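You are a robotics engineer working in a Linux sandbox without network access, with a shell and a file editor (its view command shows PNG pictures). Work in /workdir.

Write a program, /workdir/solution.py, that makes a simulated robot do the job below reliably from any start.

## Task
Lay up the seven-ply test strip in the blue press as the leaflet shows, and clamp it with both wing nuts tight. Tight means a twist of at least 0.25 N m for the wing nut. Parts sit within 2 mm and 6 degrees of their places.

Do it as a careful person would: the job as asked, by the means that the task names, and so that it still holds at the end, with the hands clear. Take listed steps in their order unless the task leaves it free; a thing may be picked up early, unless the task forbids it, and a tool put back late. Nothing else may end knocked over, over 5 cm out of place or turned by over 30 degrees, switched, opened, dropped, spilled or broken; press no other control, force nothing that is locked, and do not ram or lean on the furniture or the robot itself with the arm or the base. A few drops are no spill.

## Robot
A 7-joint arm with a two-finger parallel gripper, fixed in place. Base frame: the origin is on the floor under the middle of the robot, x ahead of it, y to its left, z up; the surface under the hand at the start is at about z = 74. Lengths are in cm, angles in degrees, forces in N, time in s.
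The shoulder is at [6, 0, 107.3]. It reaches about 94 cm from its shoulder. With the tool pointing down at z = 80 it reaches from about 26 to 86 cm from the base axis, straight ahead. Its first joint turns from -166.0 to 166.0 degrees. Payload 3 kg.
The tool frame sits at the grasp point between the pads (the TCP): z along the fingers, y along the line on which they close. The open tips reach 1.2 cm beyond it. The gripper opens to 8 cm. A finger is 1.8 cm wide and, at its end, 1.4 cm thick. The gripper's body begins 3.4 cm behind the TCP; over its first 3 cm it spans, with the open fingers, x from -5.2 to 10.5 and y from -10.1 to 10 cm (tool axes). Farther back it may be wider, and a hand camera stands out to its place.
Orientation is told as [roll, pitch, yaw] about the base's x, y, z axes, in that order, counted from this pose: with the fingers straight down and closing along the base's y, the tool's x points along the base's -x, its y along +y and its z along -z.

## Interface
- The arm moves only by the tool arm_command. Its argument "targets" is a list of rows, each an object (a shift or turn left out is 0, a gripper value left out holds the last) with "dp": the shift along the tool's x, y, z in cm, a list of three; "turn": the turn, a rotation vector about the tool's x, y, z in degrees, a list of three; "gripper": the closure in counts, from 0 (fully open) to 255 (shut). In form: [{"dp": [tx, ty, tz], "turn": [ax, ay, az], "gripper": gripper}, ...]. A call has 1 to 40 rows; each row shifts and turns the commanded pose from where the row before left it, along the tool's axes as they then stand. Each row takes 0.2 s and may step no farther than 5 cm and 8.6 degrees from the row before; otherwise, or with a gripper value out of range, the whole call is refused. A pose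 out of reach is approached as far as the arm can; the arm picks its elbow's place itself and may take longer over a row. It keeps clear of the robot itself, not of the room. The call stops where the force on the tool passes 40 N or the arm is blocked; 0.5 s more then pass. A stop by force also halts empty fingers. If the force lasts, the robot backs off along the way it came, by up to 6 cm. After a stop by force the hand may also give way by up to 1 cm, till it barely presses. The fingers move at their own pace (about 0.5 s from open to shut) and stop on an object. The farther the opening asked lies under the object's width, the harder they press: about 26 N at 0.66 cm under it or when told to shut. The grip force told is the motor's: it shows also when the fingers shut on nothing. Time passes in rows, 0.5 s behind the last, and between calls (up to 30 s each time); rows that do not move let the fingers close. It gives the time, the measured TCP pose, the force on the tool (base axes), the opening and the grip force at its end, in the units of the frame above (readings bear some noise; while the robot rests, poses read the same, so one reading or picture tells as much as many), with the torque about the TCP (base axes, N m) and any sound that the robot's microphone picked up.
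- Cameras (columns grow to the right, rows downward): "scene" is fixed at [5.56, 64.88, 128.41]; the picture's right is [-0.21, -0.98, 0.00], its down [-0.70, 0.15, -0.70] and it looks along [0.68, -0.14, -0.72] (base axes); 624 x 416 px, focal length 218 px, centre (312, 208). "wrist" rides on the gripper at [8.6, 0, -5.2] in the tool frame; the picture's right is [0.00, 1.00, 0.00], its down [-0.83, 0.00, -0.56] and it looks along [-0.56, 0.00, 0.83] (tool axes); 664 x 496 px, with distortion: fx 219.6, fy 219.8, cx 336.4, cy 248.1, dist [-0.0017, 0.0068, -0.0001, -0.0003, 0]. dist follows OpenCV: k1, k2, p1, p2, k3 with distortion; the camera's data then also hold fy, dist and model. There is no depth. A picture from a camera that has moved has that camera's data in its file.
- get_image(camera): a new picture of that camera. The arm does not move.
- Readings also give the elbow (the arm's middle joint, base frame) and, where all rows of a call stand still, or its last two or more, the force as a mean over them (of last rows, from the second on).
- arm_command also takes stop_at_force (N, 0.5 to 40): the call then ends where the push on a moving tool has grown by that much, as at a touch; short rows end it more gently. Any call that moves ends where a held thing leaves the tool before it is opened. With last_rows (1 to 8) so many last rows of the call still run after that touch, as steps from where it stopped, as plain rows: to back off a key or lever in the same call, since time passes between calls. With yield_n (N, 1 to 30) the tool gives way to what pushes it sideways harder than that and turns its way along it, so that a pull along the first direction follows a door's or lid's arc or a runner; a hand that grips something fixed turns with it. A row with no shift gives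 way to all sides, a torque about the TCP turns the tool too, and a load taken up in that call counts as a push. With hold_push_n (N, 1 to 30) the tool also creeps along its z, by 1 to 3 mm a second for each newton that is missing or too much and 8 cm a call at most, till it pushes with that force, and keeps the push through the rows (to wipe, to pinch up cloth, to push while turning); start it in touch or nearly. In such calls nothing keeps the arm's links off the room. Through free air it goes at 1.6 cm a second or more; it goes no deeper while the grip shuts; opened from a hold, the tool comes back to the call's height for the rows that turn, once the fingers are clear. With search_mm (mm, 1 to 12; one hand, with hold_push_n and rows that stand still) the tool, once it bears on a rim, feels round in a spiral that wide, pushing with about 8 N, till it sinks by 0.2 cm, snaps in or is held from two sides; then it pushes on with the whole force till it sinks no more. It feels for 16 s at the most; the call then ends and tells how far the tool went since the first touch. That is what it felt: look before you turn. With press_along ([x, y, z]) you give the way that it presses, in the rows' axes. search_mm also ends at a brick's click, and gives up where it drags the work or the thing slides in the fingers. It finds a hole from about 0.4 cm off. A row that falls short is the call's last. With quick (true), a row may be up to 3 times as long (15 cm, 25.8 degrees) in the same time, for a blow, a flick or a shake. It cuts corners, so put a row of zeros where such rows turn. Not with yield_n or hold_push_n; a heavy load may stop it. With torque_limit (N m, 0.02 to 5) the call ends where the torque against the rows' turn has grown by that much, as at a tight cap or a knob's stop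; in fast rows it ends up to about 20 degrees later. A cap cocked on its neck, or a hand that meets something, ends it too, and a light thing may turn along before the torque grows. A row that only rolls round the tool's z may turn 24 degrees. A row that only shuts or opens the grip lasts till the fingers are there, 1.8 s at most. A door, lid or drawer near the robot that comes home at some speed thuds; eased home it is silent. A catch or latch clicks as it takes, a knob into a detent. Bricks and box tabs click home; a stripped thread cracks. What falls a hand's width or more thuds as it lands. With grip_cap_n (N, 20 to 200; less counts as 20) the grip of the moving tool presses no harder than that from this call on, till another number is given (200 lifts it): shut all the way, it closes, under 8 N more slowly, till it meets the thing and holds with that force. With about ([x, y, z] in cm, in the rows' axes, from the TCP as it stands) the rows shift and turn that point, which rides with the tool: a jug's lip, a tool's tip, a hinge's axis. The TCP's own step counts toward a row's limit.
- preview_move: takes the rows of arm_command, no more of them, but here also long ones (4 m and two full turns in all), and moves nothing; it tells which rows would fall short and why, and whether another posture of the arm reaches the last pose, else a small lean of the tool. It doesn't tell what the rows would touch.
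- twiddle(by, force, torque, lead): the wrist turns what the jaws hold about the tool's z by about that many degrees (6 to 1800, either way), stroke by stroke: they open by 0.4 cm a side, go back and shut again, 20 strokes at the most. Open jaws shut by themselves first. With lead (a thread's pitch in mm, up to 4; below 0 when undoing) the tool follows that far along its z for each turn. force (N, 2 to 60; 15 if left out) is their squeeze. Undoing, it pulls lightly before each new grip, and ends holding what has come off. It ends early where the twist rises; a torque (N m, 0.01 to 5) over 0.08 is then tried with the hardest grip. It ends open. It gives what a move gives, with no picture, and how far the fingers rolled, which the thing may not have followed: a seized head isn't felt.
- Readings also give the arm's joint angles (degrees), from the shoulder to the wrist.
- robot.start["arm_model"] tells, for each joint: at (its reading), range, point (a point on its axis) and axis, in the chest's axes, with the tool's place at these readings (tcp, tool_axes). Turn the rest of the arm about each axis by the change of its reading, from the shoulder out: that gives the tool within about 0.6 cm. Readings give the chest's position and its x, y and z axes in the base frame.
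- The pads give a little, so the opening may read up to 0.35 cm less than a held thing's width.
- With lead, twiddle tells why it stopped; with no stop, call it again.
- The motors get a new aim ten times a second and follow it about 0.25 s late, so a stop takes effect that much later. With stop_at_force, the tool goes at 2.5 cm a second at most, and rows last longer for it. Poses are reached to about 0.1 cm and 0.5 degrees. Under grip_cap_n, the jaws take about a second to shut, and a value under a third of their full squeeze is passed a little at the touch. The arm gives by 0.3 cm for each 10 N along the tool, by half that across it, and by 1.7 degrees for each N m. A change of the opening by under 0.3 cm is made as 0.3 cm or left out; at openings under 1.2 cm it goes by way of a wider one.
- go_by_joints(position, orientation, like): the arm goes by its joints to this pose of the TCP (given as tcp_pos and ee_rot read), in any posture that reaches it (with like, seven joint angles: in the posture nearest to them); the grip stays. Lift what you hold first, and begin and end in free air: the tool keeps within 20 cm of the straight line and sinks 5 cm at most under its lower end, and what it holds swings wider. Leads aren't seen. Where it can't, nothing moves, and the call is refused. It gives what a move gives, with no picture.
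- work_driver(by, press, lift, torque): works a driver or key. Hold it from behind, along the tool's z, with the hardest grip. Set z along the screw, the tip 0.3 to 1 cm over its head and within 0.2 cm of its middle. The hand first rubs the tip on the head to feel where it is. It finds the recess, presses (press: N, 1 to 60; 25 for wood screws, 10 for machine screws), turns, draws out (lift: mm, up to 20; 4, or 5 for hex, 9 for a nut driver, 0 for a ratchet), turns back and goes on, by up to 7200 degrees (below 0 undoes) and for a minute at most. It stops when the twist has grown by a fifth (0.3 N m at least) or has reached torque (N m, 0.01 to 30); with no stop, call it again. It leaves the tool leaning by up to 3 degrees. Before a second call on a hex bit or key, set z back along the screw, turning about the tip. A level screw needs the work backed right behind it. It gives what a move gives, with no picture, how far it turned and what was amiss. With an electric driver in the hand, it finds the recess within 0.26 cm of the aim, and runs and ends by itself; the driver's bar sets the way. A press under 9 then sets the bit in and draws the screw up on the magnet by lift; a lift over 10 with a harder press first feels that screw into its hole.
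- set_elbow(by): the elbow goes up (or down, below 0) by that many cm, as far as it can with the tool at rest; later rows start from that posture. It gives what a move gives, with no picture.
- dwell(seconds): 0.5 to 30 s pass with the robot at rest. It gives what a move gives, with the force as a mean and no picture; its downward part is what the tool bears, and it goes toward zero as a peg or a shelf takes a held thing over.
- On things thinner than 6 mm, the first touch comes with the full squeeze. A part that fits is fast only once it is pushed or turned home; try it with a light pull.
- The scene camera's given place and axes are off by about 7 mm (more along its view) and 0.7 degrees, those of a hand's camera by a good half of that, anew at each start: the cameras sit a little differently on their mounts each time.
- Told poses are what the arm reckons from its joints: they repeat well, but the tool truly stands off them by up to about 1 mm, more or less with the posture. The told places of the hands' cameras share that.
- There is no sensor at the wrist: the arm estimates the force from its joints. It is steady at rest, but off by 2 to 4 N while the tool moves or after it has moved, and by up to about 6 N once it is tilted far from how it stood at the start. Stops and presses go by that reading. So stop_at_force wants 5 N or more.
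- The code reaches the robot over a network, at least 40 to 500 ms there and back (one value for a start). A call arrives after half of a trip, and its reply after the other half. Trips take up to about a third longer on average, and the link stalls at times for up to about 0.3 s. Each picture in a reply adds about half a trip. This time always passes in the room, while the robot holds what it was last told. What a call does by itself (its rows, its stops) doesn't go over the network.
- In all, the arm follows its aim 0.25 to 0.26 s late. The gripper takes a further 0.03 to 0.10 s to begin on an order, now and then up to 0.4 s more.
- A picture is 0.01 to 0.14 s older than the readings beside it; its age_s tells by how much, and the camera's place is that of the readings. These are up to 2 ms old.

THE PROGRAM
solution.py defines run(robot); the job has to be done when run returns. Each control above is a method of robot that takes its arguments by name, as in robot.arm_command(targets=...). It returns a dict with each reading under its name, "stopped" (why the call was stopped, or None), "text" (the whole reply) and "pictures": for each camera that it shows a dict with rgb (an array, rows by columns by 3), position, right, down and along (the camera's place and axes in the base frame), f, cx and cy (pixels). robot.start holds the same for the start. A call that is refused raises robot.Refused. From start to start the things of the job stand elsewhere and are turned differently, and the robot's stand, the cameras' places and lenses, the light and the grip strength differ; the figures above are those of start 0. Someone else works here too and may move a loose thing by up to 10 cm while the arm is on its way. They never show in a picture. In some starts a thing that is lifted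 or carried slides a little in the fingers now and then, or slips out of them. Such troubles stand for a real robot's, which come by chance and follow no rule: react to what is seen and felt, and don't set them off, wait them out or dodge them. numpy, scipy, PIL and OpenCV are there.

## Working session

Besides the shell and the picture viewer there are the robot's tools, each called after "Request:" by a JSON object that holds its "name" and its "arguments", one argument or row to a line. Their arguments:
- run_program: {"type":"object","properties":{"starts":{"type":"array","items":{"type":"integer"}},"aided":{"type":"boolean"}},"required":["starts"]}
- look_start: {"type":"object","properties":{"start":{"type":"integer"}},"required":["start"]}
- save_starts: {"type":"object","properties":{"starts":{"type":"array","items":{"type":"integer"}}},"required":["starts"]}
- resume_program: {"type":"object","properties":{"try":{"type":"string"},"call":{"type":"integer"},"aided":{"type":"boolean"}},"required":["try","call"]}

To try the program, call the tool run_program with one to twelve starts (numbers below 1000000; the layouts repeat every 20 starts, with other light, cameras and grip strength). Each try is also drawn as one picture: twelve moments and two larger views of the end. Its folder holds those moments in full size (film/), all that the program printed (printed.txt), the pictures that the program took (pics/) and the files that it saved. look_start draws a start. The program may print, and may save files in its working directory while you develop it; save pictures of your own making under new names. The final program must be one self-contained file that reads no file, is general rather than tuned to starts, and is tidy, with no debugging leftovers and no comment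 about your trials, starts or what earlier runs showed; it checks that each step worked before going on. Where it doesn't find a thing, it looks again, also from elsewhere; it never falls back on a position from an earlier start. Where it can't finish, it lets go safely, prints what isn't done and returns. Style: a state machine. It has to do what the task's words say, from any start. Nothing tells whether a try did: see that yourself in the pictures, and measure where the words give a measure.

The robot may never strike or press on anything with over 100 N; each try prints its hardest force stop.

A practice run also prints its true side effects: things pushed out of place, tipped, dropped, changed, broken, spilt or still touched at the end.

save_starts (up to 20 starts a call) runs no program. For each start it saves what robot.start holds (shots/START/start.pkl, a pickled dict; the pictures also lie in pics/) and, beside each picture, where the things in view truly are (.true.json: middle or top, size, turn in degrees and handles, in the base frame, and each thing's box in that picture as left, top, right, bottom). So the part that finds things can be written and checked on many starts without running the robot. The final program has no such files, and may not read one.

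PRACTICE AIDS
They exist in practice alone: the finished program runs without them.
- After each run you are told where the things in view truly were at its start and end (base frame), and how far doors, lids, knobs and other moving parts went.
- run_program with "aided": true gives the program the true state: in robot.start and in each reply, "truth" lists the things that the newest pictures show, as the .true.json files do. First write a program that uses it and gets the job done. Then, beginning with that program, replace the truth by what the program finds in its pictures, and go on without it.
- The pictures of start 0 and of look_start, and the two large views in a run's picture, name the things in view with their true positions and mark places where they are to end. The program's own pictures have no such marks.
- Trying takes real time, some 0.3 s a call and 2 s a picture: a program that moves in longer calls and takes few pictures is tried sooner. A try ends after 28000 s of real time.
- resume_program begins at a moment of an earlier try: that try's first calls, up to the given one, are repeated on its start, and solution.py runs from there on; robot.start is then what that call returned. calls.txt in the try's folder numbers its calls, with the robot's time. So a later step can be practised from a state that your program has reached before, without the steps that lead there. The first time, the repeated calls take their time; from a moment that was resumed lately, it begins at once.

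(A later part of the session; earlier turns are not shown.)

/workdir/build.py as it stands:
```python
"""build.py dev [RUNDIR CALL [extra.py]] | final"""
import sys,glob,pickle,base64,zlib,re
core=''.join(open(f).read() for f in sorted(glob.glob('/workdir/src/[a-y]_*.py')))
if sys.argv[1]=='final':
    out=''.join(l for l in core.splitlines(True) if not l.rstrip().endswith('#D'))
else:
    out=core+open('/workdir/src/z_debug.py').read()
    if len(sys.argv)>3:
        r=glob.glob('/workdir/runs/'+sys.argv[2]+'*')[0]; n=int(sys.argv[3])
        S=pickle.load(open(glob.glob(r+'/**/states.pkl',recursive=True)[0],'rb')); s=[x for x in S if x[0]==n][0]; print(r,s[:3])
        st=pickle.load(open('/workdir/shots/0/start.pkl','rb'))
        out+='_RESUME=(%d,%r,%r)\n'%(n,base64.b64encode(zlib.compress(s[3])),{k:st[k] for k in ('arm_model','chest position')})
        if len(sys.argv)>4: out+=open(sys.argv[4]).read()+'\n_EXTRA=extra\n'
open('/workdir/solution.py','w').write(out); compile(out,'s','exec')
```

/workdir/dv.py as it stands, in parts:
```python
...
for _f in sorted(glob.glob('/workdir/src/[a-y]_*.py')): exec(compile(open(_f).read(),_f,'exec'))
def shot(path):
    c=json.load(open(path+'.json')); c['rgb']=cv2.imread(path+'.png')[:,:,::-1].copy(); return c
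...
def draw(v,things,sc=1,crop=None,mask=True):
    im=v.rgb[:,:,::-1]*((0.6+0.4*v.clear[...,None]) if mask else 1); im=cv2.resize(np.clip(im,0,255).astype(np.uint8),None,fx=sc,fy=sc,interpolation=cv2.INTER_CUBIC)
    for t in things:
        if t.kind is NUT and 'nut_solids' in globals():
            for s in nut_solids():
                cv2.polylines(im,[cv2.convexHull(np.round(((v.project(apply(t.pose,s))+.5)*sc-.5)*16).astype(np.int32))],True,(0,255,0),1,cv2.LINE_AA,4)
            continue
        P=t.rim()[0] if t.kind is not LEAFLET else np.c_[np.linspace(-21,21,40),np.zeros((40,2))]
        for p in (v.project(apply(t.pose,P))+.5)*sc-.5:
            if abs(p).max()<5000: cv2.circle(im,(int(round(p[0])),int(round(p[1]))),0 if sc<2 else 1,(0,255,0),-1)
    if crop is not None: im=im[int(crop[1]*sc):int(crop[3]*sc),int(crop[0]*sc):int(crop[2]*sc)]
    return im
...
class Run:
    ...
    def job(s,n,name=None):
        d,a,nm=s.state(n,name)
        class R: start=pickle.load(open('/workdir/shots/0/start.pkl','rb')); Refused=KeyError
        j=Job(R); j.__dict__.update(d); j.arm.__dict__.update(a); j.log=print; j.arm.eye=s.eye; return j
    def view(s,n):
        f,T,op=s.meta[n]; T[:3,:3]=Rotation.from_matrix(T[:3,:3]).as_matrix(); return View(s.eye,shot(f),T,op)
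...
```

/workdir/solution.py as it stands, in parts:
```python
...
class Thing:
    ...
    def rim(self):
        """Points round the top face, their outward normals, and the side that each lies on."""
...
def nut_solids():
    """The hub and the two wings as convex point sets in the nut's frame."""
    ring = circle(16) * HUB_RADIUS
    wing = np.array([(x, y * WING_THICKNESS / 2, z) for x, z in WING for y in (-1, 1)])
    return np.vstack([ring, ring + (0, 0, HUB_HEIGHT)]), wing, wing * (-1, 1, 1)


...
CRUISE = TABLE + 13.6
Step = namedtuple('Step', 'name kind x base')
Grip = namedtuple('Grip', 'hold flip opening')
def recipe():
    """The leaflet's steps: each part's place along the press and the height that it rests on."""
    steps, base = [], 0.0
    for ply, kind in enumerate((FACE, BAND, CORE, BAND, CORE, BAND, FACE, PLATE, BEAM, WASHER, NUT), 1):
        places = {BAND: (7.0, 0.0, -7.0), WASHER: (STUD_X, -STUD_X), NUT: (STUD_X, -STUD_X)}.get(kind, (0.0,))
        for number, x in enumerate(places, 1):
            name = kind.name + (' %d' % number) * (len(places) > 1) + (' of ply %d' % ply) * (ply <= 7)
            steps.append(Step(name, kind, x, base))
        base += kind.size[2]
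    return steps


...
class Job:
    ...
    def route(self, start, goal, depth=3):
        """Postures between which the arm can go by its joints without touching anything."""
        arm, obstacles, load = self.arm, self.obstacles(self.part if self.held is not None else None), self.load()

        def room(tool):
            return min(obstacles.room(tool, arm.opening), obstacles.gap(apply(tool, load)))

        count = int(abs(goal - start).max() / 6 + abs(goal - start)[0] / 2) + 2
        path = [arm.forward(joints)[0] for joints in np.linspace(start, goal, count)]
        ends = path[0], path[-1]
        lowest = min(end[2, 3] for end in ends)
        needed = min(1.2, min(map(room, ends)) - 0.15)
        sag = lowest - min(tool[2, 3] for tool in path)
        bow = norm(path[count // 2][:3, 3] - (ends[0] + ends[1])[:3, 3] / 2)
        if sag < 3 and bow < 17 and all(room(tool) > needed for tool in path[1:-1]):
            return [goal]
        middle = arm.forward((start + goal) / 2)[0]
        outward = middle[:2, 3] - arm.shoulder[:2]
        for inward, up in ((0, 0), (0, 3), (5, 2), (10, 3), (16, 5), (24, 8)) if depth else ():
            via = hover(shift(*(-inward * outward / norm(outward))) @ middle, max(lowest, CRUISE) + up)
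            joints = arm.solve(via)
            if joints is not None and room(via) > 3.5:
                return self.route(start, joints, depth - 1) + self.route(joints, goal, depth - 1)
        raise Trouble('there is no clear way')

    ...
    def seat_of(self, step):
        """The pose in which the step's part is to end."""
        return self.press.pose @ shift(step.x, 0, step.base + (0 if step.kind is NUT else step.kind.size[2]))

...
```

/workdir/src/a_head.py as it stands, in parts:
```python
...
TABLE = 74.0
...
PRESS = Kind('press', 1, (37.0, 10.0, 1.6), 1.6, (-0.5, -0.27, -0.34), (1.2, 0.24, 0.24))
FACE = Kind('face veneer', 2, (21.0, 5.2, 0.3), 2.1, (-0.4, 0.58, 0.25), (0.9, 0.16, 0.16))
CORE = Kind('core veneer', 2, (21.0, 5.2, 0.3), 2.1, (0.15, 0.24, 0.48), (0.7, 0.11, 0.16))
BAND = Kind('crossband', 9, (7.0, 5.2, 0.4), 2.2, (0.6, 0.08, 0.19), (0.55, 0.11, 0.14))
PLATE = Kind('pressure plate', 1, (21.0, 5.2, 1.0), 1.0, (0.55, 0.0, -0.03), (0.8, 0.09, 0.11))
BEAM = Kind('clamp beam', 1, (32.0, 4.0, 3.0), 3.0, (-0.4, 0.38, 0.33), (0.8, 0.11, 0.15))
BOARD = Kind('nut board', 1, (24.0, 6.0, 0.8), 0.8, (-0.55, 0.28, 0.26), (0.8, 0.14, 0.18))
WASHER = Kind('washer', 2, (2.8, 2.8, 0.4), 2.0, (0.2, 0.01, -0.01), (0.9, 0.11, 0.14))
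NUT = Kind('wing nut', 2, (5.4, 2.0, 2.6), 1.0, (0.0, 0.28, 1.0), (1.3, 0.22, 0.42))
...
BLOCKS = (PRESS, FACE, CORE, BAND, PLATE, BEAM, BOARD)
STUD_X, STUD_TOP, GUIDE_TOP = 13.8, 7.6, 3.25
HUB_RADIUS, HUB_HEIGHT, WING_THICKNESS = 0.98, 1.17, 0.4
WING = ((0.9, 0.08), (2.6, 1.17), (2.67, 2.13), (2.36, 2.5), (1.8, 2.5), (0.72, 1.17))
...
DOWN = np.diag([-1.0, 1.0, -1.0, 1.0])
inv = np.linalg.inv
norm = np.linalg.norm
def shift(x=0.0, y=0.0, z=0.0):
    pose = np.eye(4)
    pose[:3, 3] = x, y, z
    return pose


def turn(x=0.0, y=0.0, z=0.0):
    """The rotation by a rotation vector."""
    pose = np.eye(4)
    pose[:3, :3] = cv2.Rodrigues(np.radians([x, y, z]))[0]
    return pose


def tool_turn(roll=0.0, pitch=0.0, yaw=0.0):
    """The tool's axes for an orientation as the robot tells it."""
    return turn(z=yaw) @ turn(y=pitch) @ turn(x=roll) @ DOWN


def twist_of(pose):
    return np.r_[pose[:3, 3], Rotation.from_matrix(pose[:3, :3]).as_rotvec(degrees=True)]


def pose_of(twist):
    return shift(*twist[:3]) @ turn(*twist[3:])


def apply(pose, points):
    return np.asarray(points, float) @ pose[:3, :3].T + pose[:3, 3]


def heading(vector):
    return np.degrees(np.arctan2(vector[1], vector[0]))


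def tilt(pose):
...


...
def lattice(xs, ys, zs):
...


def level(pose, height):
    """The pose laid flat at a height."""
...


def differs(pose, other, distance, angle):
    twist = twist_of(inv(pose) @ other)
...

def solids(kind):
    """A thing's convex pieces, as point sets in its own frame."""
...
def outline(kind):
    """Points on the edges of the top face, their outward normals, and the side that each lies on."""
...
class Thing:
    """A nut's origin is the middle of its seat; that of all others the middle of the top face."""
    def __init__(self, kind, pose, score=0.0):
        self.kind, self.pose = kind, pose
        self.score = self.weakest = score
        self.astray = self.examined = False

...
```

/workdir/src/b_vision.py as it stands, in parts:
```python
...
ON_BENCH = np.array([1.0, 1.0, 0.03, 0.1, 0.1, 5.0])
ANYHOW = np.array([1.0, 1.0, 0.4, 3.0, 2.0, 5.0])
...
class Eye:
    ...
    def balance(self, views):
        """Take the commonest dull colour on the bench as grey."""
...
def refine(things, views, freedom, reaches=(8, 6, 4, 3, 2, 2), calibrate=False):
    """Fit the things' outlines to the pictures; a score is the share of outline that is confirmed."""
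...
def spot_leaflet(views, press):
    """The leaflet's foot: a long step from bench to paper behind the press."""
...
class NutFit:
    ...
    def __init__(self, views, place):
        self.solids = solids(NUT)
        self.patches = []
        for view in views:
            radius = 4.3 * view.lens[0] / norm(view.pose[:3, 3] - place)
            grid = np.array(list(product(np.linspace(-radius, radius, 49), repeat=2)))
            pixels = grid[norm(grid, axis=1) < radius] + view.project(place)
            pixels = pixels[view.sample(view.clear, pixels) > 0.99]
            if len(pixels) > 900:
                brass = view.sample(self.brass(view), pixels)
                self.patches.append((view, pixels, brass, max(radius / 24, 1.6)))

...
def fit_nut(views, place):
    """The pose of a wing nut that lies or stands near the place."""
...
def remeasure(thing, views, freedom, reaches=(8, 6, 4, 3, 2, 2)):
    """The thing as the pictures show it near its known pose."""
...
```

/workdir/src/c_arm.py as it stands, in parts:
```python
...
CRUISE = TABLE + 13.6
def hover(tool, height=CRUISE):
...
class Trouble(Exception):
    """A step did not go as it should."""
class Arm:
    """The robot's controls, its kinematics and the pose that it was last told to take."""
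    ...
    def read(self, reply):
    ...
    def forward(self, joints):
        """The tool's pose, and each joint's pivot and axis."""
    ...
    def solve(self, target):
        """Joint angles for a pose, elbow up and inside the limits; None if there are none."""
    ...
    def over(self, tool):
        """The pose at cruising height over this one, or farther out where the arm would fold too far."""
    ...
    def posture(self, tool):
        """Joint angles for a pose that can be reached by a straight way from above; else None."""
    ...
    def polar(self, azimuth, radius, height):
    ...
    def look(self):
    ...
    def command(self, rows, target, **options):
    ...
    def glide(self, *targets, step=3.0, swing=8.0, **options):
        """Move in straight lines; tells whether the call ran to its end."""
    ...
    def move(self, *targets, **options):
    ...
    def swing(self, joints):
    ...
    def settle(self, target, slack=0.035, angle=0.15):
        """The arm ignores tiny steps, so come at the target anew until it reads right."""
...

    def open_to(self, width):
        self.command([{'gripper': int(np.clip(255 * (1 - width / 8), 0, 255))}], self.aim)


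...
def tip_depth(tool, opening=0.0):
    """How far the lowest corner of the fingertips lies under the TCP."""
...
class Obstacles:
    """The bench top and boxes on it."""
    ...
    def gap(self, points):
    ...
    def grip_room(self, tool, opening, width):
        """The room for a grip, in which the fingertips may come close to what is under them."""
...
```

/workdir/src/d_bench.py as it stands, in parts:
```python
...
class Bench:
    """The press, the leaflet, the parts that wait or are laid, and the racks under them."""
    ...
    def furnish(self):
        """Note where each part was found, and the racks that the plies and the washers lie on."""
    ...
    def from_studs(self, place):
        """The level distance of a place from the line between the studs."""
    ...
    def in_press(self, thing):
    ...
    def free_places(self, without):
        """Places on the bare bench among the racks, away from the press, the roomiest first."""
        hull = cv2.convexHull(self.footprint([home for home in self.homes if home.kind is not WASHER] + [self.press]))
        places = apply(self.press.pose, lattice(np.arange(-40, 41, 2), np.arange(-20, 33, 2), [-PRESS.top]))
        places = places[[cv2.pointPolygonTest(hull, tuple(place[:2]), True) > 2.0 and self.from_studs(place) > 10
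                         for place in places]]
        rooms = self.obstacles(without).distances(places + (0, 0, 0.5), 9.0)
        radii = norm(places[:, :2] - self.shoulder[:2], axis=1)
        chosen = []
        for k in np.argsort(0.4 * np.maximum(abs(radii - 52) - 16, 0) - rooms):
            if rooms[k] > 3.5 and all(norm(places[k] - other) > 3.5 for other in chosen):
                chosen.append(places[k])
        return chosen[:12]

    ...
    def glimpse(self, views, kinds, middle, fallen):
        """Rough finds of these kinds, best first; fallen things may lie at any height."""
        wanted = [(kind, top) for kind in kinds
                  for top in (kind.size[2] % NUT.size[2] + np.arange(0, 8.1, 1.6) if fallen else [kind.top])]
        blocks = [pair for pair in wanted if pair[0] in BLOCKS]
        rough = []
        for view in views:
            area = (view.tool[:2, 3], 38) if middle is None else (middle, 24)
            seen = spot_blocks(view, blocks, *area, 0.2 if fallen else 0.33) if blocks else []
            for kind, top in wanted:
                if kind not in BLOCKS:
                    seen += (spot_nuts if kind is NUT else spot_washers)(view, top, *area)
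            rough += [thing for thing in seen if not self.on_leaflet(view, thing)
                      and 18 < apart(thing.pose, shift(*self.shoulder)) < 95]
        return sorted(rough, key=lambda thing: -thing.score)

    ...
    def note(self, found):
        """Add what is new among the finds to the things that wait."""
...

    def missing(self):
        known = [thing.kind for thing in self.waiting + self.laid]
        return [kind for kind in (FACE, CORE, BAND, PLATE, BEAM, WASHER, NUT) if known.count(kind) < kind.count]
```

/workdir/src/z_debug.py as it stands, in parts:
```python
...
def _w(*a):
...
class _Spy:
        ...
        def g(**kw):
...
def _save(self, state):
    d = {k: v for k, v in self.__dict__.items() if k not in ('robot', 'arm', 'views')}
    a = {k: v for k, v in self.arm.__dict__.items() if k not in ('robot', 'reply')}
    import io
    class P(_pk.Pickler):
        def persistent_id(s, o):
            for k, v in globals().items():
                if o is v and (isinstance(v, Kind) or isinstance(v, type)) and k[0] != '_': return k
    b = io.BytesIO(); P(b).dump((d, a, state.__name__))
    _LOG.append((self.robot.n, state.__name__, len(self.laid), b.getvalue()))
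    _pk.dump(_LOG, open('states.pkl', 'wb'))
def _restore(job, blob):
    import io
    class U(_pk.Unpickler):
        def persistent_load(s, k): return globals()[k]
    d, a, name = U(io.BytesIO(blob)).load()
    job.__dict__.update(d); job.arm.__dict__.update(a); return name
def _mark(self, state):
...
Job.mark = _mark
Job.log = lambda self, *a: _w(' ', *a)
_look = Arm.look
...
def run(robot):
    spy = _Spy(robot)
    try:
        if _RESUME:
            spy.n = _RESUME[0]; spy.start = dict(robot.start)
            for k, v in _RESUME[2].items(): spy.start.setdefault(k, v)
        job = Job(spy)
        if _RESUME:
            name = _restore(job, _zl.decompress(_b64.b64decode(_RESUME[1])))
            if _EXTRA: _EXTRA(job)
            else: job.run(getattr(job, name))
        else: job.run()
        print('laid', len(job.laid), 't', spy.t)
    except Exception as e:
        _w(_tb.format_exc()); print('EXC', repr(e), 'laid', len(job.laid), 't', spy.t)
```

```bash
cd /workdir && sed -i 's/kind.size\[2\] % NUT.size\[2\] + np.arange/min(kind.top, kind.size[2]) + np.arange/' src/d_bench.py && sed -i 's/if len(pixels) > 900:/if len(pixels) > 700:/' src/b_vision.py && cat > src/e_plan.py <<'E'

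# ---------------------------------------------------------------- planning grips and ways

Step = namedtuple('Step', 'name kind x base')
# hold: the tool's pose in the part's frame.  width: what the shut fingers should then span.
Grip = namedtuple('Grip', 'hold opening width')
LEANS = (0, -8, 8, -16, 16, -24, 24, -32, 32, 40, 48)


def recipe():
    """The leaflet's steps: each part's place along the press and the height that it rests on."""
    steps, base = [], 0.0
    for ply, kind in enumerate((FACE, BAND, CORE, BAND, CORE, BAND, FACE, PLATE, BEAM, WASHER, NUT), 1):
        places = {BAND: (7.0, 0.0, -7.0), WASHER: (STUD_X, -STUD_X), NUT: (STUD_X, -STUD_X)}.get(kind, (0.0,))
        for number, x in enumerate(places, 1):
            name = kind.name + (' %d' % number) * (len(places) > 1) + (' of ply %d' % ply) * (ply <= 7)
            steps.append(Step(name, kind, x, base))
        base += kind.size[2]
    return steps


def edge_grips(part):
    """Ways to take a flat part by its edges, each with its cost."""
    kind = part.kind
    length, width, thickness = kind.size
    offsets = {BAND: (0, 0.8, -0.8, 1.6, -1.6, 2.4, -2.4), WASHER: (0,),
               BEAM: (-4.6, -5.6, -3, -1.5, 0, 1.5, 5, -8, 8)}.get(kind, (-1.3, 0, 1.3, 5.6, 6.6, -5.6, 7.6, -7, 3.5, -3.5))
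    depths = {PLATE: (0.85,), BEAM: (1.9, 1.1)}.get(kind, (thickness + 0.2, thickness - 0.06))
    ways = [(0, yaw, width) for yaw in range(0, 360, 20 if kind is WASHER else 180)]
    ways += [(2, yaw, length) for yaw in (90, 270) if kind is BAND]
    for (cost, yaw, span), pitch, roll in product(ways, LEANS[:-1], (0, -6, 6, -12, 12)):
        lean = tool_turn(roll, pitch)
        reach = tip_depth(lean) - span / 2 * abs(np.tan(np.radians(roll)))
        for (rank, offset), (shallow, depth), spare in product(enumerate(offsets), enumerate(depths), (1.4, 0.7)):
            if span + spare <= 8 and (span == width or abs(offset) < 2):
                yield (cost + 0.5 * rank + 1.5 * shallow + (spare < 1) + 0.1 * abs(pitch) + 0.5 * abs(roll),
                       Grip(turn(z=yaw) @ shift(offset, 0, reach - depth) @ lean, span + spare, span))


def nut_grips(nut):
    """Ways to take a wing nut: by its wing tips, by its hub or by one wing."""
    if tilt(nut.pose) < 20:
        for (cost, yaw, width), flip, pitch in product(((0, 90, NUT_SPAN), (1, 0, 2 * HUB_RADIUS)), (0, 180), LEANS[:7]):
            yield cost + 0.1 * abs(pitch), Grip(shift(z=1.6) @ tool_turn(0, pitch, yaw + flip), width + 1.4, width)
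        return
    ways = [(0.0, (0, 0, 1.7), (1, 0, 0), NUT_SPAN, (0, 10, -10, 20, -20)),
            (0.5, (0, 0, 0.75), (0, 0, 1), 1.4, (0, 12, -12, 24, -24))]
    ways += [(1.0, (side * 1.8, 0, 1.45), (0.67 * side, 0, -0.74), 1.4, (0, 10, -10)) for side in (1, -1)]
    for cost, centre, closing, width, skews in ways:
        x, y, z = apply(nut.pose, centre)
        for skew, flip, pitch, extra, spare in product(skews, (90, 270), LEANS, (0, 0.4), (1.5, 0.9)):
            lean = tool_turn(0, pitch, heading(nut.pose[:3, :3] @ closing) + flip + skew)
            tool = shift(x, y, max(z - 0.87 + extra, TABLE + 0.08) + tip_depth(lean)) @ lean
            yield (cost + 0.1 * abs(skew) + 0.02 * abs(pitch) + 3 * extra + (spare < 1),
                   Grip(inv(nut.pose) @ tool, width + spare, width))


def letting_go(kind, goal, held):
    """The tool's pose for opening: the part just over its goal, the fingertips clear of what it rests on."""
    tool = goal @ inv(held)
    sole = apply(goal, np.vstack(solids(kind)))[:, 2].min()
    return shift(z=0.06 + max(0.03, sole - tool[2, 3] + tip_depth(tool, kind.size[1]))) @ tool


class Planner:
    """Chooses grips, places to put things down and ways that keep the hand clear."""

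    def __init__(self, arm, bench):
        self.arm, self.bench = arm, bench

    def seat(self, step):
        """The pose in which the step's part is to end."""
        return self.bench.press.pose @ shift(step.x, 0, step.base + (0 if step.kind is NUT else step.kind.size[2]))

    def easiest(self, goals, part, grip, favourite=None):
        """The goal at which the hand has room and the arm is most at ease; None if there is none."""
        obstacles, options = self.bench.obstacles(part), []
        favourite = self.arm.joints[6] if favourite is None else favourite
        for goal in goals:
            tool = letting_go(part.kind, goal, inv(grip.hold))
            room = obstacles.room(tool, grip.width + 1.0, 0.45)
            joints = self.arm.posture(tool) if room > 0.12 else None
            if joints is not None:
                options.append(((abs(joints[6] - favourite) + abs(joints[4])) / 400 - min(room, 0.3), goal))
        return min(options, key=lambda option: option[0])[1] if options else None

    def seating(self, part, step, grip):
        """The pose in the press to which the part can be brought with this grip; else None."""
        fingers, closing = grip.hold[:3, 2], grip.hold[:3, 1]
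        if part.kind is not step.kind or abs(closing[2]) > 0.13 or part.kind is NUT and fingers[2] > -0.985:
            return None
        flips = range(0, 360, 30 if part.kind in (WASHER, NUT) else 180)
        return self.easiest([self.seat(step) @ turn(z=flip) for flip in flips], part, grip,
                            -185 if part.kind is NUT else None)

    @staticmethod
    def standing(grip):
        """The most nearly upright pose in which a nut so held can touch the bench; None if it would topple."""
        axis = np.cross(grip.hold[:3, 2], (0, 0, -1))
        for slant in range(0, 23, 2):
            pose = turn(*(slant * axis / (norm(axis) + 1e-9)))
            pose = shift(z=TABLE + HUB_RADIUS * np.sin(np.radians(slant))) @ pose
            if Obstacles().grip_room(pose @ grip.hold, grip.opening, grip.width) > 0.12:
                return pose
        return None

    def parking(self, part, grip):
        """A pose aside for the part: a nut on the bare bench, upright if it can be; others on a vacant rack place."""
        if part.kind is not NUT:
            others = self.bench.obstacles(part)
            homes = [home.pose for home in self.bench.homes if home.kind.size == part.kind.size
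                     and others.gap(apply(shift(z=0.25) @ home.pose, solids(part.kind)[0])) > 0.05]
            flips = range(0, 360, 30 if part.kind is WASHER else 180)
            return self.easiest([home @ turn(z=flip) for home, flip in product(homes, flips)], part, grip)
        pose = self.standing(grip)
        if pose is None:
            pose = shift(*-part.middle) @ part.pose
            pose = shift(z=TABLE - apply(pose, np.vstack(solids(NUT)))[:, 2].min()) @ pose
        for x, y, _ in self.bench.free_places(part):
            goal = self.easiest([shift(x, y) @ turn(z=yaw) @ pose for yaw in range(0, 360, 20)], part, grip, -45)
            if goal is not None:
                return goal
        return None

    def sequel(self, part, step, grip):
        """The cost of what follows a grip: nothing if the part can go straight to its seat."""
        if self.seating(part, step, grip) is not None:
            return 0
        pose = self.standing(grip) if part.kind is NUT else None
        return 11 if pose is None else 5 + tilt(pose) / 6

    def best_grip(self, part, step, spoilt=()):
        """The cheapest grip that has room and is unlike those that failed; None if there is none."""
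        obstacles = self.bench.obstacles(part)
        best, least = None, np.inf
        floor = 5 * (part.kind is not step.kind or part.kind is NUT and tilt(part.pose) > 20)
        for cost, grip in sorted((nut_grips if part.kind is NUT else edge_grips)(part), key=lambda option: option[0]):
            if cost + floor >= least:
                break
            tool = part.pose @ grip.hold
            room = obstacles.grip_room(tool, grip.opening, grip.width)
            cost += 6 * max(0.5 - room, 0) + 2 * sum(not differs(tool, other, 0.7, 7) for other in spoilt)
            joints = self.arm.posture(tool) if room > 0.05 and cost + floor < least else None
            if joints is not None:
                cost += abs(joints[6] + 45) / 600
                cost += self.sequel(part, step, grip) if cost + floor < least else np.inf
                if cost < least:
                    best, least = grip, cost
        log('grip', part.kind.name, round(least, 2), best and (twist_of(part.pose @ best.hold @ DOWN), best.opening))  #D
        return best

    def route(self, start, goal, obstacles, load, depth=3):
        """Postures between which the arm can go by its joints without touching anything."""
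        arm = self.arm

        def room(tool):
            return min(obstacles.room(tool, arm.opening), obstacles.gap(apply(tool, load)))

        count = int(abs(goal - start).max() / 6 + abs(goal - start)[0] / 2) + 2
        path = [arm.forward(joints)[0] for joints in np.linspace(start, goal, count)]
        ends = path[0], path[-1]
        lowest = min(end[2, 3] for end in ends)
        needed = min(1.2, min(map(room, ends)) - 0.15)
        sag = lowest - min(tool[2, 3] for tool in path)
        bow = norm(path[count // 2][:3, 3] - (ends[0] + ends[1])[:3, 3] / 2)
        if sag < 3 and bow < 17 and all(room(tool) > needed for tool in path[1:-1]):
            return [goal]
        middle = arm.forward((start + goal) / 2)[0]
        outward = middle[:2, 3] - arm.shoulder[:2]
        for inward, up in ((0, 0), (0, 3), (-5, 2), (5, 2), (10, 3), (16, 5), (24, 8)) if depth else ():
            via = hover(shift(*(-inward * outward / norm(outward))) @ middle, max(lowest, CRUISE) + up)
            joints = arm.solve(via)
            if joints is not None and room(via) > 3.5:
                return (self.route(start, joints, obstacles, load, depth - 1)
                        + self.route(joints, goal, obstacles, load, depth - 1))
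        raise Trouble('there is no clear way')

E
cat > src/f_job.py <<'E'

# ---------------------------------------------------------------- the job

SETBACKS = 10


class Job:
    """The state machine: each state is a method that returns the next one."""

    def __init__(self, robot):
        self.robot, self.arm = robot, Arm(robot)
        self.bench = Bench(self.arm.shoulder)
        self.planner = Planner(self.arm, self.bench)
        self.steps, self.views = recipe(), []
        self.part = self.grip = self.goal = None
        self.holding, self.leads, self.spoilt = False, [], []
        self.setbacks = self.refusals = 0

    def run(self, state=None):
        state = state or self.survey
        while state:
            self.mark(state)  #D
            try:
                state = state()
            except (Trouble, self.robot.Refused) as trouble:
                log('TROUBLE', trouble)  #D
                self.setbacks += 1
                if state == self.give_up:
                    return
                state = self.recover if self.setbacks <= SETBACKS else self.give_up

    @property
    def step(self):
        return self.steps[len(self.bench.laid)]

    @property
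    def held(self):
        """The held part's pose in the tool frame."""
        return inv(self.grip.hold)

    # -- getting about

    def travel(self, target):
        goal = None if target is None else self.arm.solve(target)
        if goal is None:
            raise Trouble('a pose is out of reach')
        load = apply(self.held, np.vstack(solids(self.part.kind))) if self.holding else np.zeros((1, 3))
        obstacles = self.bench.obstacles(self.part if self.holding else None)
        for joints in self.planner.route(self.arm.joints, goal, obstacles, load):
            self.arm.swing(joints)

    def rise(self):
        arm = self.arm
        if arm.aim[2, 3] < CRUISE - 0.5:
            high = arm.over(arm.aim)
            arm.move(shift(z=min(1.2, CRUISE - arm.aim[2, 3])) @ arm.aim, hover(arm.aim) if high is None else high, step=2.2)

    def look_from(self, target):
        """A picture from this pose; none where the hand cannot go."""
        if self.arm.solve(target) is None or self.bench.obstacles().room(target, 8) < 1.5:
            return []
        self.travel(target)
        return [self.arm.look()]

    def look_round(self, place, height, count=3):
        """Pictures of a place from several sides, leaning where it is far, near or hemmed in."""
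        arm, views = self.arm, []
        azimuth = heading(place - arm.shoulder)
        for yaw in (-90, 0, 90)[:count] if arm.joints[6] > -45 else (90, 0, -90)[:count]:
            for inward, lean in ((0, 0), (4, 10), (-6, -10), (9, 20), (-12, -15), (15, 25)):
                spot = shift(*place[:2], TABLE + height) @ turn(z=azimuth) @ shift(-inward) @ turn(y=-lean)
                seen = self.look_from(spot @ tool_turn(yaw=yaw))
                views += seen
                if seen:
                    break
        return views

    # -- states: finding out where things are

    def survey(self):
        """Sweep the bench from above until the press is found."""
        arm, bench = self.arm, self.bench
        arm.open_to(8)
        sweep = (-35, -6, 23, 52, 80)
        for azimuths in (sweep[::-1] if arm.joints[0] > 23 else sweep, (105, 60, 15, -30, -60, -90)):
            for azimuth in azimuths:
                self.views += self.look_from(arm.polar(azimuth, 55, TABLE + 29) @ tool_turn(pitch=18))
            arm.eye.balance(self.views)
            found = bench.spot(self.views, [PRESS])
            if found:
                bench.press = press = found[0]
                if press.pose[:2, 1] @ (press.pose[:2, 3] - arm.shoulder[:2]) > 0:
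                    press.pose = press.pose @ turn(z=180)
                leaflet = spot_leaflet(self.views, press)
                bench.leaflet = leaflet if leaflet.score > 0.3 else None
                bench.note(bench.spot(self.views, BLOCKS[1:]))
                return self.calibrate
        raise Trouble('the press is not in sight')

    def calibrate(self):
        """Look at the press from all round, to learn both its place and the camera's true seat."""
        press, close = self.bench.press, []
        for x, y, height, pitch, yaw in ((-9, 0, 12, 0, 180), (7, 0, 17, 0, 180), (-9, -2, 19, 12, -90), (9, -2, 19, 12, -90),
                                         (0, 4, 13, -25, -90), (9, 0, 12, 0, 0), (-7, 0, 17, 0, 0)):
            close += self.look_from(press.pose @ shift(x, y, height) @ tool_turn(0, pitch, yaw))
        marks = [press] + [thing for thing in self.bench.waiting if thing.kind is not BOARD
                           and abs(thing.pose[2, 3] - TABLE - thing.kind.top) < 1.0]
        for thing in marks:
            thing.pose = level(thing.pose, TABLE + thing.kind.top)
        refine(marks, self.views + close, ON_BENCH, calibrate=True)
        log('seat', twist_of(self.arm.eye.seat), 'press', twist_of(press.pose), press.dbg)  #D
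        refine([press], close, ON_BENCH, (3, 2, 2))
        log('press', twist_of(press.pose), press.dbg)  #D
        if press.score < 0.5:
            raise Trouble('the press cannot be measured')
        press.pose = level(press.pose, TABLE + PRESS.top)
        self.views += close
        return self.take_stock

    def scan(self, fallen):
        """Look from more places while any part is missing."""
        arm, bench = self.arm, self.bench
        middle = heading(bench.press.pose[:3, 3] - arm.shoulder)
        for azimuth, radius in ((32, 70), (48, 62), (-32, 70), (0, 62), (20, 38), (-20, 38), (65, 55), (-50, 55)):
            if bench.missing():
                place = arm.polar(middle + azimuth, radius, TABLE + 23)
                views = self.look_from(place @ tool_turn(pitch=12))
                if fallen:
                    views += self.look_from(place @ tool_turn(yaw=90))
                bench.note(bench.spot(views, bench.missing(), fallen=fallen))

    def take_stock(self):
        bench = self.bench
        bench.note(bench.spot(self.views, bench.missing()))
        self.scan(fallen=False)
        bench.furnish()
        log('stock', [(t.kind.name[:5], t.middle.round(1).tolist()) for t in bench.waiting])  #D
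        return self.choose

    def search(self):
        """Look round the places where something went amiss, then all over, until no part is missing."""
        bench = self.bench
        self.arm.open_to(8)
        for place in self.leads:
            views = self.look_round(place, 18)
            near = [thing for thing in bench.waiting if thing.kind is not BOARD and norm(thing.middle - place) < 16]
            doubtful = [thing for thing in near if not remeasure(thing, views, ON_BENCH).confirmed]
            bench.waiting = [thing for thing in bench.waiting if thing not in doubtful]
            if bench.missing():
                bench.note(bench.spot(views, bench.missing(), place, fallen=True))
            bench.waiting += [thing for thing in doubtful if thing is not self.part and thing.kind in bench.missing()]
            if not bench.missing():
                break
        self.leads = []
        if self.step.kind in bench.missing():
            self.scan(fallen=True)
        return self.choose

    # -- states: taking a part

    def agenda(self):
        """The parts to deal with next: what fell into the press, nuts that the beam would hem in, the step's own."""
        bench, kind = self.bench, self.step.kind
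        parts = [thing for thing in bench.waiting if thing.astray and bench.in_press(thing)]
        if kind is BEAM:
            parts += [thing for thing in bench.waiting if thing.kind is NUT and bench.from_studs(thing.middle) < 13
                      and not thing.shifted]
        return parts + sorted((thing for thing in bench.waiting if thing.kind is kind),
                              key=lambda thing: (not thing.astray, tilt(thing.pose) > 20, norm(thing.middle[:2])))

    def choose(self):
        """Pick the part to take next, and a grip for it."""
        if len(self.bench.laid) == len(self.steps):
            return self.finish
        if self.step.kind is NUT and STOP: return None  #D
        for self.part in self.agenda():
            if self.seated():
                return self.tick_off
            if self.part.kind is NUT and not self.part.examined:
                return self.examine
            self.grip = self.planner.best_grip(self.part, self.step, self.spoilt)
            if self.grip:
                return self.approach
        raise Trouble('no %s can be taken' % self.step.kind.name)

    def examine(self):
        """Find out from close by how a nut lies."""
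        self.arm.open_to(8)
        nut = fit_nut(self.look_round(self.part.middle, 12.5, 2), self.part.middle)
        log('nut', twist_of(nut.pose), 'tilt', tilt(nut.pose), nut.middle, nut.score)  #D
        if not nut.confirmed:
            raise Trouble('the nut is not where it was')
        self.part.pose, self.part.examined = nut.pose, True
        return self.choose

    def approach(self):
        """Go over the part, and measure it from there and from closer by."""
        arm, part, planned = self.arm, self.part, self.part.pose
        self.travel(arm.over(part.pose @ self.grip.hold))
        arm.open_to(self.grip.opening)
        views = [arm.look()]
        self.locate(views, ON_BENCH * (1, 1, 5, 3, 3, 1), (8, 6, 4, 3, 2, 2))
        if differs(planned, part.pose, 0.8, 8):
            return self.choose
        arm.move(shift(z=3.5) @ part.pose @ self.grip.hold)
        self.locate(views + [arm.look()], ANYHOW, (5, 3, 2, 2))
        return self.grasp

    def locate(self, views, freedom, reaches):
        """Correct the part's pose from the pictures; one that lies nearly flat is taken to lie flat."""
        part = self.part
        seen = remeasure(part, views, (0.15, 0.15, 0.15, 1, 1, 1) if part.kind is NUT else freedom, reaches)
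        log('locate', twist_of(seen.pose), seen.score, getattr(seen, 'dbg', ''))  #D
        if not seen.confirmed:
            raise Trouble('the %s is not where it was' % part.kind.name)
        part.pose = seen.pose
        if tilt(part.pose) < (8 if part.kind is NUT else 2):
            height, bare = part.pose[2, 3], TABLE + part.kind.size[2] * (part.kind is not NUT)
            part.pose = level(part.pose, bare if abs(height - bare) < 0.25 else height)

    def grasp(self):
        arm, part = self.arm, self.part
        target = part.pose @ self.grip.hold
        target = hover(target, max(target[2, 3], TABLE + 0.05 + tip_depth(target, self.grip.opening)))
        self.spoilt.append(target)
        arm.glide(shift(z=0.8) @ target, target, step=1.0, stop_at_force=9)
        if arm.tool[2, 3] > target[2, 3] + 0.2:
            raise Trouble('something is in the way of the fingers')
        arm.open_to(0)
        if abs(arm.opening - self.grip.width + 0.12) > (0.8 if part.kind is NUT else 0.35):
            arm.open_to(self.grip.opening)
            raise Trouble('the grip missed the %s' % part.kind.name)
        held = inv(arm.tool) @ part.pose
        held[1, 3] = self.held[1, 3]
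        self.grip = Grip(inv(held), self.grip.opening, arm.opening + 0.12)
        self.holding, self.refusals = True, 0
        self.rise()
        return self.carry

    def measure_held(self):
        """Check that the part is still held, and see how far it has slid between the pads."""
        arm, kind = self.arm, self.part.kind
        if abs(arm.opening - self.grip.width) > 0.6:
            raise Trouble('the %s has slipped' % kind.name)
        views, pose = [arm.look()], arm.tool @ self.held
        if kind is NUT:
            seen = remeasure(Thing(NUT, pose), views, (0.1, 0.1, 0.1, 5, 5, 5))
        else:
            for slide in ((0, 0, 0), (0.7, 0, 0), (-0.7, 0, 0), (0, 0.5, 0), (0, 0, 8), (0, 0, -8), (0, 0, 18), (0, 0, -18)):
                start = arm.tool @ shift(slide[0], 0, slide[1]) @ turn(y=slide[2]) @ self.held
                seen = remeasure(Thing(kind, start), views, IN_HAND, (14, 10, 6, 4, 3, 2))
                if seen.confirmed:
                    break
        change = twist_of(inv(arm.tool) @ seen.pose @ self.grip.hold)
        log('in hand', change, round(seen.score, 2), getattr(seen, 'dbg', ''))  #D
        if seen.confirmed:
            change[[1, 3, 5]] *= kind is NUT
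            self.grip = self.grip._replace(hold=self.grip.hold @ inv(pose_of(change)))

    def carry(self):
        """Bring the part over its seat, or over a place aside if it cannot be seated as it is held."""
        planner, part = self.planner, self.part
        if part.kind is NUT:
            self.measure_held()
        for _ in range(3):
            seat = planner.seating(part, self.step, self.grip) if self.refusals < 3 else None
            self.goal = planner.parking(part, self.grip) if seat is None else seat
            if self.goal is None:
                raise Trouble('there is no place for the %s' % part.kind.name)
            hold = self.grip.hold
            self.travel(self.arm.over(self.goal @ hold))
            self.measure_held()
            if not differs(hold, self.grip.hold, 0.25, 8 if part.kind is NUT else 3):
                break
        if seat is None:
            return self.park
        return {BEAM: self.mount, WASHER: self.mount, NUT: self.start_thread}.get(part.kind, self.lay)

    # -- states: putting it down

    def park(self):
        arm, part = self.arm, self.part
        tool = letting_go(part.kind, self.goal, self.held)
        arm.move(shift(z=2) @ tool)
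        arm.glide(shift(z=-0.1) @ tool, step=0.5, stop_at_force=8)
        part.pose, part.examined, part.shifted = arm.tool @ self.held, False, True
        self.let_go()
        if part.kind is not NUT:
            part.pose = self.goal
        return self.choose

    def let_go(self):
        self.arm.open_to(self.grip.width + 1.0)
        self.holding = False
        self.rise()

    def lay(self):
        """Lower a ply or the plate between the guides and let it go just over the stack."""
        arm, step = self.arm, self.step
        entry = {7.0: -0.3, 0.0: -0.4, -7.0: (-0.13, -0.2, -0.06)[self.setbacks % 3]}[step.x] if step.kind is BAND else 0
        tool = shift(*(entry * self.bench.press.pose[:3, 0])) @ letting_go(step.kind, self.goal, self.held)
        above = shift(z=GUIDE_TOP + 0.5 - step.base) @ tool
        arm.move(above)
        arm.settle(above, 0.06, 0.4 if step.kind is BAND else 0.15)
        arm.glide(tool, step=0.5, stop_at_force=14)
        log('let go', twist_of(inv(self.bench.press.pose) @ arm.tool @ self.held))  #D
        if arm.tool[2, 3] > tool[2, 3] + 0.2:
            raise Trouble('the %s does not go in' % step.name)
        return self.butt if step.kind is BAND and step.x >= 0 else self.release

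    def butt(self):
        """Let a crossband down onto the stack and slide it up to the stop or its neighbour."""
        arm = self.arm
        arm.open_to(self.grip.width + 0.4)
        self.holding = False
        arm.open_to(0)
        arm.glide(shift(*(0.75 * self.bench.press.pose[:3, 0])) @ arm.aim, step=0.1, stop_at_force=8)
        log('butted', twist_of(inv(self.bench.press.pose) @ arm.tool @ self.held))  #D
        return self.release

    def over_stud(self):
        """Bring the part's hole onto the tip of the stud, feeling for it if need be; gives the final tool pose."""
        arm, step = self.arm, self.step
        tool = letting_go(step.kind, self.goal, self.held)
        above = shift(z=STUD_TOP + 0.5 - step.base) @ self.goal @ self.grip.hold
        arm.move(above)
        arm.settle(above, 0.04, 0.12 if step.kind is BEAM else 1.0)
        return tool

    def mount(self):
        """Slide the beam or a washer down over the studs."""
        arm, tool = self.arm, self.over_stud()
        for _ in range(2):
            if not arm.glide(hover(arm.aim, tool[2, 3]), step=0.4, stop_at_force=9) and arm.tool[2, 3] > tool[2, 3] + 0.3:
                arm.feel()
        log('let go', twist_of(inv(self.bench.press.pose) @ arm.tool @ self.held))  #D
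        if arm.tool[2, 3] > tool[2, 3] + 0.3:
            raise Trouble('the %s does not go over the stud' % self.step.name)
        return self.release

    def start_thread(self):
        if STOP2: return None  #D

    def release(self):
        self.part.pose, self.part.astray = self.goal, True
        self.let_go()
        return self.inspect

    def seated(self):
        """Whether the part lies in the step's place."""
        kind = self.step.kind
        if self.part.kind is not kind or kind is NUT:
            return False
        offset = inv(self.planner.seat(self.step)) @ self.part.pose
        askew = 0 if kind is WASHER else abs((heading(offset[:3, 0]) + 90) % 180 - 90)
        slack = (0.35, 0.35, 0.45) if kind in (BEAM, WASHER) else (0.2, 0.2, 0.18)
        return (abs(offset[:3, 3]) < slack).all() and tilt(offset) < (8 if kind is WASHER else 2) and askew < 3

    def inspect(self):
        seen = remeasure(self.part, [self.arm.look()], ANYHOW * (0.2, 0.2, 0.3, 0.3, 1, 0.2), (5, 4, 3, 2, 2))
        log('placed', self.step.name, twist_of(inv(self.goal) @ seen.pose), seen.dbg)  #D
        self.part.pose = seen.pose
        if seen.score < 0.55 or not self.seated():
            raise Trouble('the %s does not lie right' % self.step.name)
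        return self.tick_off

    def tick_off(self):
        self.bench.waiting.remove(self.part)
        self.part.pose = self.planner.seat(self.step)
        self.bench.laid.append(self.part)
        self.part, self.spoilt, self.setbacks = None, [], 0
        return self.choose

    # -- states: setbacks and the end

    def recover(self):
        """Draw back; go on with a part that is still held, else look for it."""
        arm, part = self.arm, self.part
        if not self.bench.homes:
            self.bench, self.views = Bench(arm.shoulder), []
            self.planner.bench = self.bench
            return self.survey
        arm.read(self.robot.dwell(seconds=0.5))
        if self.holding and arm.opening > 0.3:
            self.grip = self.grip._replace(width=arm.opening + 0.12)
            self.refusals += 1
            self.rise()
            return self.carry
        if self.holding:
            here, there = arm.tool[:3, 3], part.middle
            self.leads = list(np.linspace(here, there, int(norm(here[:2] - there[:2]) / 18) + 1 + (norm(here[:2] - there[:2]) > 8)))
        elif part:
            self.leads = [part.middle]
        self.holding = False
        if part in self.bench.waiting:
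            self.bench.waiting.remove(part)
        self.rise()
        return self.search

    def give_up(self):
        print('Not done: %s.' % ', '.join(step.name for step in self.steps[len(self.bench.laid):]))
        return None

    def finish(self):
        return None


def run(robot):
    Job(robot).run()
E
python - <<'E'
import re
p='/workdir/src/a_head.py'; s=open(p).read()
s=s.replace("self.astray = self.examined = False","self.astray = self.examined = self.shifted = False")
s=s.replace("HUB_RADIUS, HUB_HEIGHT, WING_THICKNESS = 0.98, 1.17, 0.4","HUB_RADIUS, HUB_HEIGHT, WING_THICKNESS, NUT_SPAN = 0.98, 1.17, 0.4, 5.3")
open(p,'w').write(s)
p='/workdir/src/b_vision.py'; s=open(p).read()
s=s.replace("MOUNT = ","IN_HAND = np.array([0.4, 0.06, 0.2, 0.4, 3.0, 0.5])\nMOUNT = ",1)
open(p,'w').write(s)
p='/workdir/src/c_arm.py'; s=open(p).read()
s=s.replace('''    def open_to(''','''    def feel(self):
        """Bear down lightly and feel round for a hole."""
        self.command([{}] * 3, self.aim, hold_push_n=8, search_mm=4, press_along=(-self.aim[2, :3]).tolist())

    def open_to(''')
open(p,'w').write(s)
p='/workdir/src/z_debug.py'; s=open(p).read()
s=s.replace("if k not in ('robot', 'arm', 'views')}","if k not in ('robot', 'arm', 'views', 'planner')}")
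s=s.replace("len(self.laid)","len(self.bench.laid)").replace("len(job.laid)","len(job.bench.laid)")
s=s.replace("job.__dict__.update(d); job.arm.__dict__.update(a); return name","job.__dict__.update(d); job.arm.__dict__.update(a); job.planner.bench = job.bench; return name")
s=s.replace("Job.log = lambda self, *a: _w(' ', *a)","def log(*a):\n    _w(' ', *a)\n    if a[0] == 'TROUBLE': _TR.append(str(a[1])[:60])\n_TR = []\nSTOP = False\nSTOP2 = True")
s=s.replace("'t', spy.t)\n    except","'t', spy.t, _TR)\n    except")
s=s.replace("if o is v and (isinstance(v, Kind) or isinstance(v, type)) and k[0] != '_': return k","if o is v and k[0] != '_': return k").replace("            for k, v in globals().items():","            for k, v in (globals().items() if isinstance(o, (Kind, type)) else ()):")
open(p,'w').write(s)
p='/workdir/dv.py'; s=open(p).read()
s=s.replace("def shot(","log=print; STOP=STOP2=False\ndef shot(",1).replace("nut_solids()","solids(NUT)").replace(" and 'nut_solids' in globals()","").replace("t.rim()[0]","outline(t.kind)[0]")
s=s.replace("j.log=print; j.arm.eye=s.eye;","j.planner.bench=j.bench; j.arm.eye=s.eye;")
open(p,'w').write(s)
E
python build.py dev && python -m pyflakes solution.py 2>/dev/null | head
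```

```text
(no output)
```

```bash
cd /workdir && python - <<'E'
from dv import *
import time
r=Run('007_start5'); seat,press=pickle.load(open('seat5.pkl','rb')); r.eye.seat=seat
class R: start=pickle.load(open('/workdir/shots/0/start.pkl','rb')); Refused=KeyError
j=Job(R); j.arm.eye=r.eye; b=j.bench
views=[r.view(n) for n in (3,5,7,9,11,13,15,17,19,21,23)]
t=time.time()
b.press=Thing(PRESS,level(press,75.6)); b.leaflet=spot_leaflet(views[:5],b.press)
log=lambda *a:None
b.note(b.spot(views[:5],BLOCKS[1:])); b.note(b.spot(views,b.missing())); b.furnish(); print(time.time()-t,b.missing())
log=print
for k,step in enumerate(j.steps[:17]):
    if step.kind is BEAM:
        print('free',np.array(b.free_places(None))[:,:2].tolist())
        for n in b.waiting:
            if n.kind is NUT:
                t=time.time(); g=j.planner.best_grip(n,step); print(time.time()-t); s=j.planner.standing(g); print(None if s is None else tilt(s)); p=j.planner.parking(n,g); print(twist_of(p@g.hold@DOWN),time.time()-t)
    j.part=[p for p in j.agenda() if p.kind is step.kind][0]
    t=time.time(); g=j.planner.best_grip(j.part,step); print('%.1f s'%(time.time()-t)); j.tick_off()
E
```

```text
spot face veneer 1.00 0.99 [ 57.23 -27.67  76.11   0.    -0.01 106.69]
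spot face veneer 0.99 0.99 [ 41.69 -32.72  76.03   0.02   0.02 106.14]
spot face veneer 0.34 0.36 [ 58.78 -32.88  76.17   0.    -0.   106.54]
spot core veneer 1.00 1.00 [ 49.46 -30.24  76.06   0.02   0.01 107.65]
spot core veneer 0.99 0.99 [ 65.11 -25.56  76.15   0.01  -0.03 106.67]
spot crossband 1.00 1.00 [42.3  48.58 76.25  0.    0.   92.16]
spot crossband 1.00 1.00 [42.58 39.44 76.24 -0.    0.01 91.73]
spot crossband 1.00 1.00 [33.77 57.48 76.24  0.01  0.01 89.37]
spot crossband 1.00 1.00 [50.86 39.68 76.22 -0.01  0.   93.28]
spot crossband 1.00 1.00 [34.31 39.19 76.23  0.    0.01 90.45]
spot crossband 0.99 1.00 [34.04 48.34 76.24  0.01  0.01 91.66]
spot crossband 0.99 1.00 [50.58 48.83 76.23  0.   -0.   90.24]
spot crossband 0.99 1.00 [42.03 57.72 76.25 -0.01  0.01 94.18]
spot crossband 0.98 0.98 [50.29 57.98 76.24 -0.01  0.   89.23]
spot crossband 0.43 0.47 [ 89.3   40.36  76.19  -0.     0.   107.68]
spot pressure plate 0.41 0.71 [34.02  3.1  74.99  0.   -0.   81.73]
spot pressure plate 0.38 0.44 [ 39.62 -48.24  73.94   0.     0.01   0.24]
spot pressure plate 0.35 0.34 [76.68 23.77 74.17 -0.01  0.01 87.37]
spot clamp beam 0.95 0.96 [43.33  8.6  76.96  0.03 -0.03 92.09]
spot clamp beam 0.39 0.36 [43.15 13.57 76.92  0.   -0.01 92.09]
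spot nut board 0.72 0.60 [30.87 81.2  74.55 -0.    0.   94.  ]
spot nut board 0.64 0.68 [61.8  48.31 74.8   0.01 -0.01 86.77]
spot nut board 0.46 0.23 [ 63.54  73.87  74.79   0.     0.   161.26]
spot washer 0.94 0.94 [62.01 52.98 76.03  0.    0.   -0.  ]
spot washer 0.91 0.90 [62.28 58.77 75.99 -0.   -0.    0.  ]
spot washer 0.42 0.41 [29.62 54.88 75.08 -0.   -0.    0.  ]
spot washer 0.41 0.35 [31.18  6.22 75.66 -0.    0.   -0.  ]
spot wing nut 0.31 0.89 [ 75.85  37.81  74.97  70.47 -58.58 -59.22]
spot wing nut 0.29 0.92 [  64.87   17.8    74.95   20.36 -117.87 -116.13]
spot wing nut 0.12 0.28 [ 61.62 -18.41  75.6   22.9    6.03  70.51]
spot wing nut 0.11 0.28 [ 66.97 -27.86  76.05  91.54 -92.78 -50.87]
16.06263542175293 []
grip face veneer 0.13 (array([ 41.32, -31.47,  76.73,  -0.02,   0.02, -73.86]), 6.6)
0.3 s
grip crossband 0.01 (array([34.31, 39.19, 76.83,  0.  ,  0.01, 90.45]), 6.6)
0.3 s
grip crossband 0.0 (array([42.58, 39.44, 76.84, -0.  ,  0.01, 91.73]), 6.6)
0.3 s
grip crossband 0.02 (array([34.04, 48.34, 76.84,  0.01,  0.01, 91.66]), 6.6)
0.3 s
grip core veneer 0.14 (array([ 49.07, -29.  ,  76.76,  -0.01,   0.02, -72.35]), 6.6)
0.3 s
grip crossband 0.01 (array([42.3 , 48.58, 76.85,  0.  ,  0.  , 92.16]), 6.6)
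0.3 s
grip crossband 0.01 (array([50.86, 39.68, 76.82, -0.01,  0.  , 93.28]), 6.6)
0.3 s
grip crossband 0.03 (array([33.77, 57.48, 76.84,  0.01,  0.01, 89.37]), 6.6)
0.3 s
grip core veneer 0.14 (array([ 65.49, -26.81,  76.85,   0.01,  -0.03, 106.67]), 6.6)
0.3 s
grip crossband 0.0 (array([50.58, 48.83, 76.83,  0.  , -0.  , 90.24]), 6.6)
0.3 s
grip crossband 0.01 (array([42.03, 57.72, 76.85, -0.01,  0.01, 94.18]), 6.6)
0.3 s
grip crossband 0.01 (array([50.29, 57.98, 76.84, -0.01,  0.  , 89.23]), 6.6)
0.3 s
grip face veneer 0.15 (array([ 56.85, -26.42,  76.81,   0.01,   0.  , -73.31]), 6.6)
0.3 s
grip pressure plate 0.25 (array([ 34.2 ,   4.38,  75.34,   0.  ,   0.  , -98.27]), 6.6)
0.2 s
free [[33.394423931808774, 27.05021946136385], [33.402412733109244, 23.050227438990085], [65.43030971665104, 9.114165771085665], [65.44229291860174, 3.1141777375250124], [35.47430795600037, -12.945706361723587], [65.45028171990221, -0.8858142848487542], [33.410401534409715, 19.050235416616317], [39.47829437902437, -14.93771357161], [65.45827052120268, -4.885806307222522], [33.418390335710185, 15.050243394242548], [33.46632314351301, -8.949708740000059], [37.390421553532306, 29.058204273851207]]
grip wing nut 11.57 (array([64.62, 18.51, 75.28, -0.  , -0.  , 19.3 ]), 2.9)
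5.644165515899658
None
[33.84 26.97 75.33 -0.   -0.   79.3 ] 5.8544111251831055
grip wing nut 7.28 (array([ 74.19,  37.43,  75.67,   2.74, -23.89,  12.9 ]), 6.8)
2.842677116394043
9.999999988710272
[ 33.12  27.11  75.98 -74.41   8.25 151.46] 2.9904425144195557
grip clamp beam 1.53 (array([43.5 ,  4.  , 76.26,  0.03, -0.03, 92.09]), 5.4)
0.4 s
grip washer 0.11 (array([62.01, 52.98, 76.63,  0.  ,  0.  , 20.  ]), 4.199999999999999)
0.7 s
grip washer 0.92 (array([62.28, 58.77, 76.71,  1.4 , -7.92, 19.97]), 4.199999999999999)
1.3 s
```

```bash
cd /workdir && python - <<'E'
p='src/d_bench.py'; s=open(p).read()
s=s.replace('''        places = apply(self.press.pose, lattice(np.arange(-40, 41, 2), np.arange(-20, 33, 2), [-PRESS.top]))
        places = places[[cv2.pointPolygonTest(hull, tuple(place[:2]), True) > 2.0 and self.from_studs(place) > 10
                         for place in places]]''','''        places = apply(self.press.pose, lattice(np.arange(-40, 41, 2), np.arange(0, 33, 2), [-PRESS.top]))
        places = places[[cv2.pointPolygonTest(hull, tuple(place[:2]), True) > 2.0 and self.from_studs(place) > 10
                         for place in places]]''')
s=s.replace('''    def missing(self):''','''    def bears_washer(self, board):
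        return any((abs(apply(inv(board.pose), thing.middle)[:2]) < (13, 1.5)).all()
                   for thing in self.waiting if thing.kind is WASHER)

    def missing(self):''')
open(p,'w').write(s)
p='src/f_job.py'; s=open(p).read()
s=s.replace("bench.spot(self.views, BLOCKS[1:]))","bench.spot(self.views, (FACE, CORE, BAND, PLATE, BEAM)))")
s=s.replace('''        self.scan(fallen=False)
''','''        self.scan(fallen=False)
        bench.note(filter(bench.bears_washer, bench.spot(self.views, [BOARD])))
''')
s=s.replace('''                bench.note(bench.spot(views, bench.missing(), fallen=fallen))
''','''                bench.note(bench.spot(views, bench.missing(), fallen=fallen))
                self.views += views
''')
s=s.replace('''[thing for thing in self.bench.waiting if thing.kind is not BOARD
                           and abs(thing.pose[2, 3] - TABLE - thing.kind.top) < 1.0]''','''[thing for thing in self.bench.waiting if abs(thing.pose[2, 3] - TABLE - thing.kind.top) < 1.0]''')
open(p,'w').write(s)
E
python build.py dev
```

```text
(no output)
```

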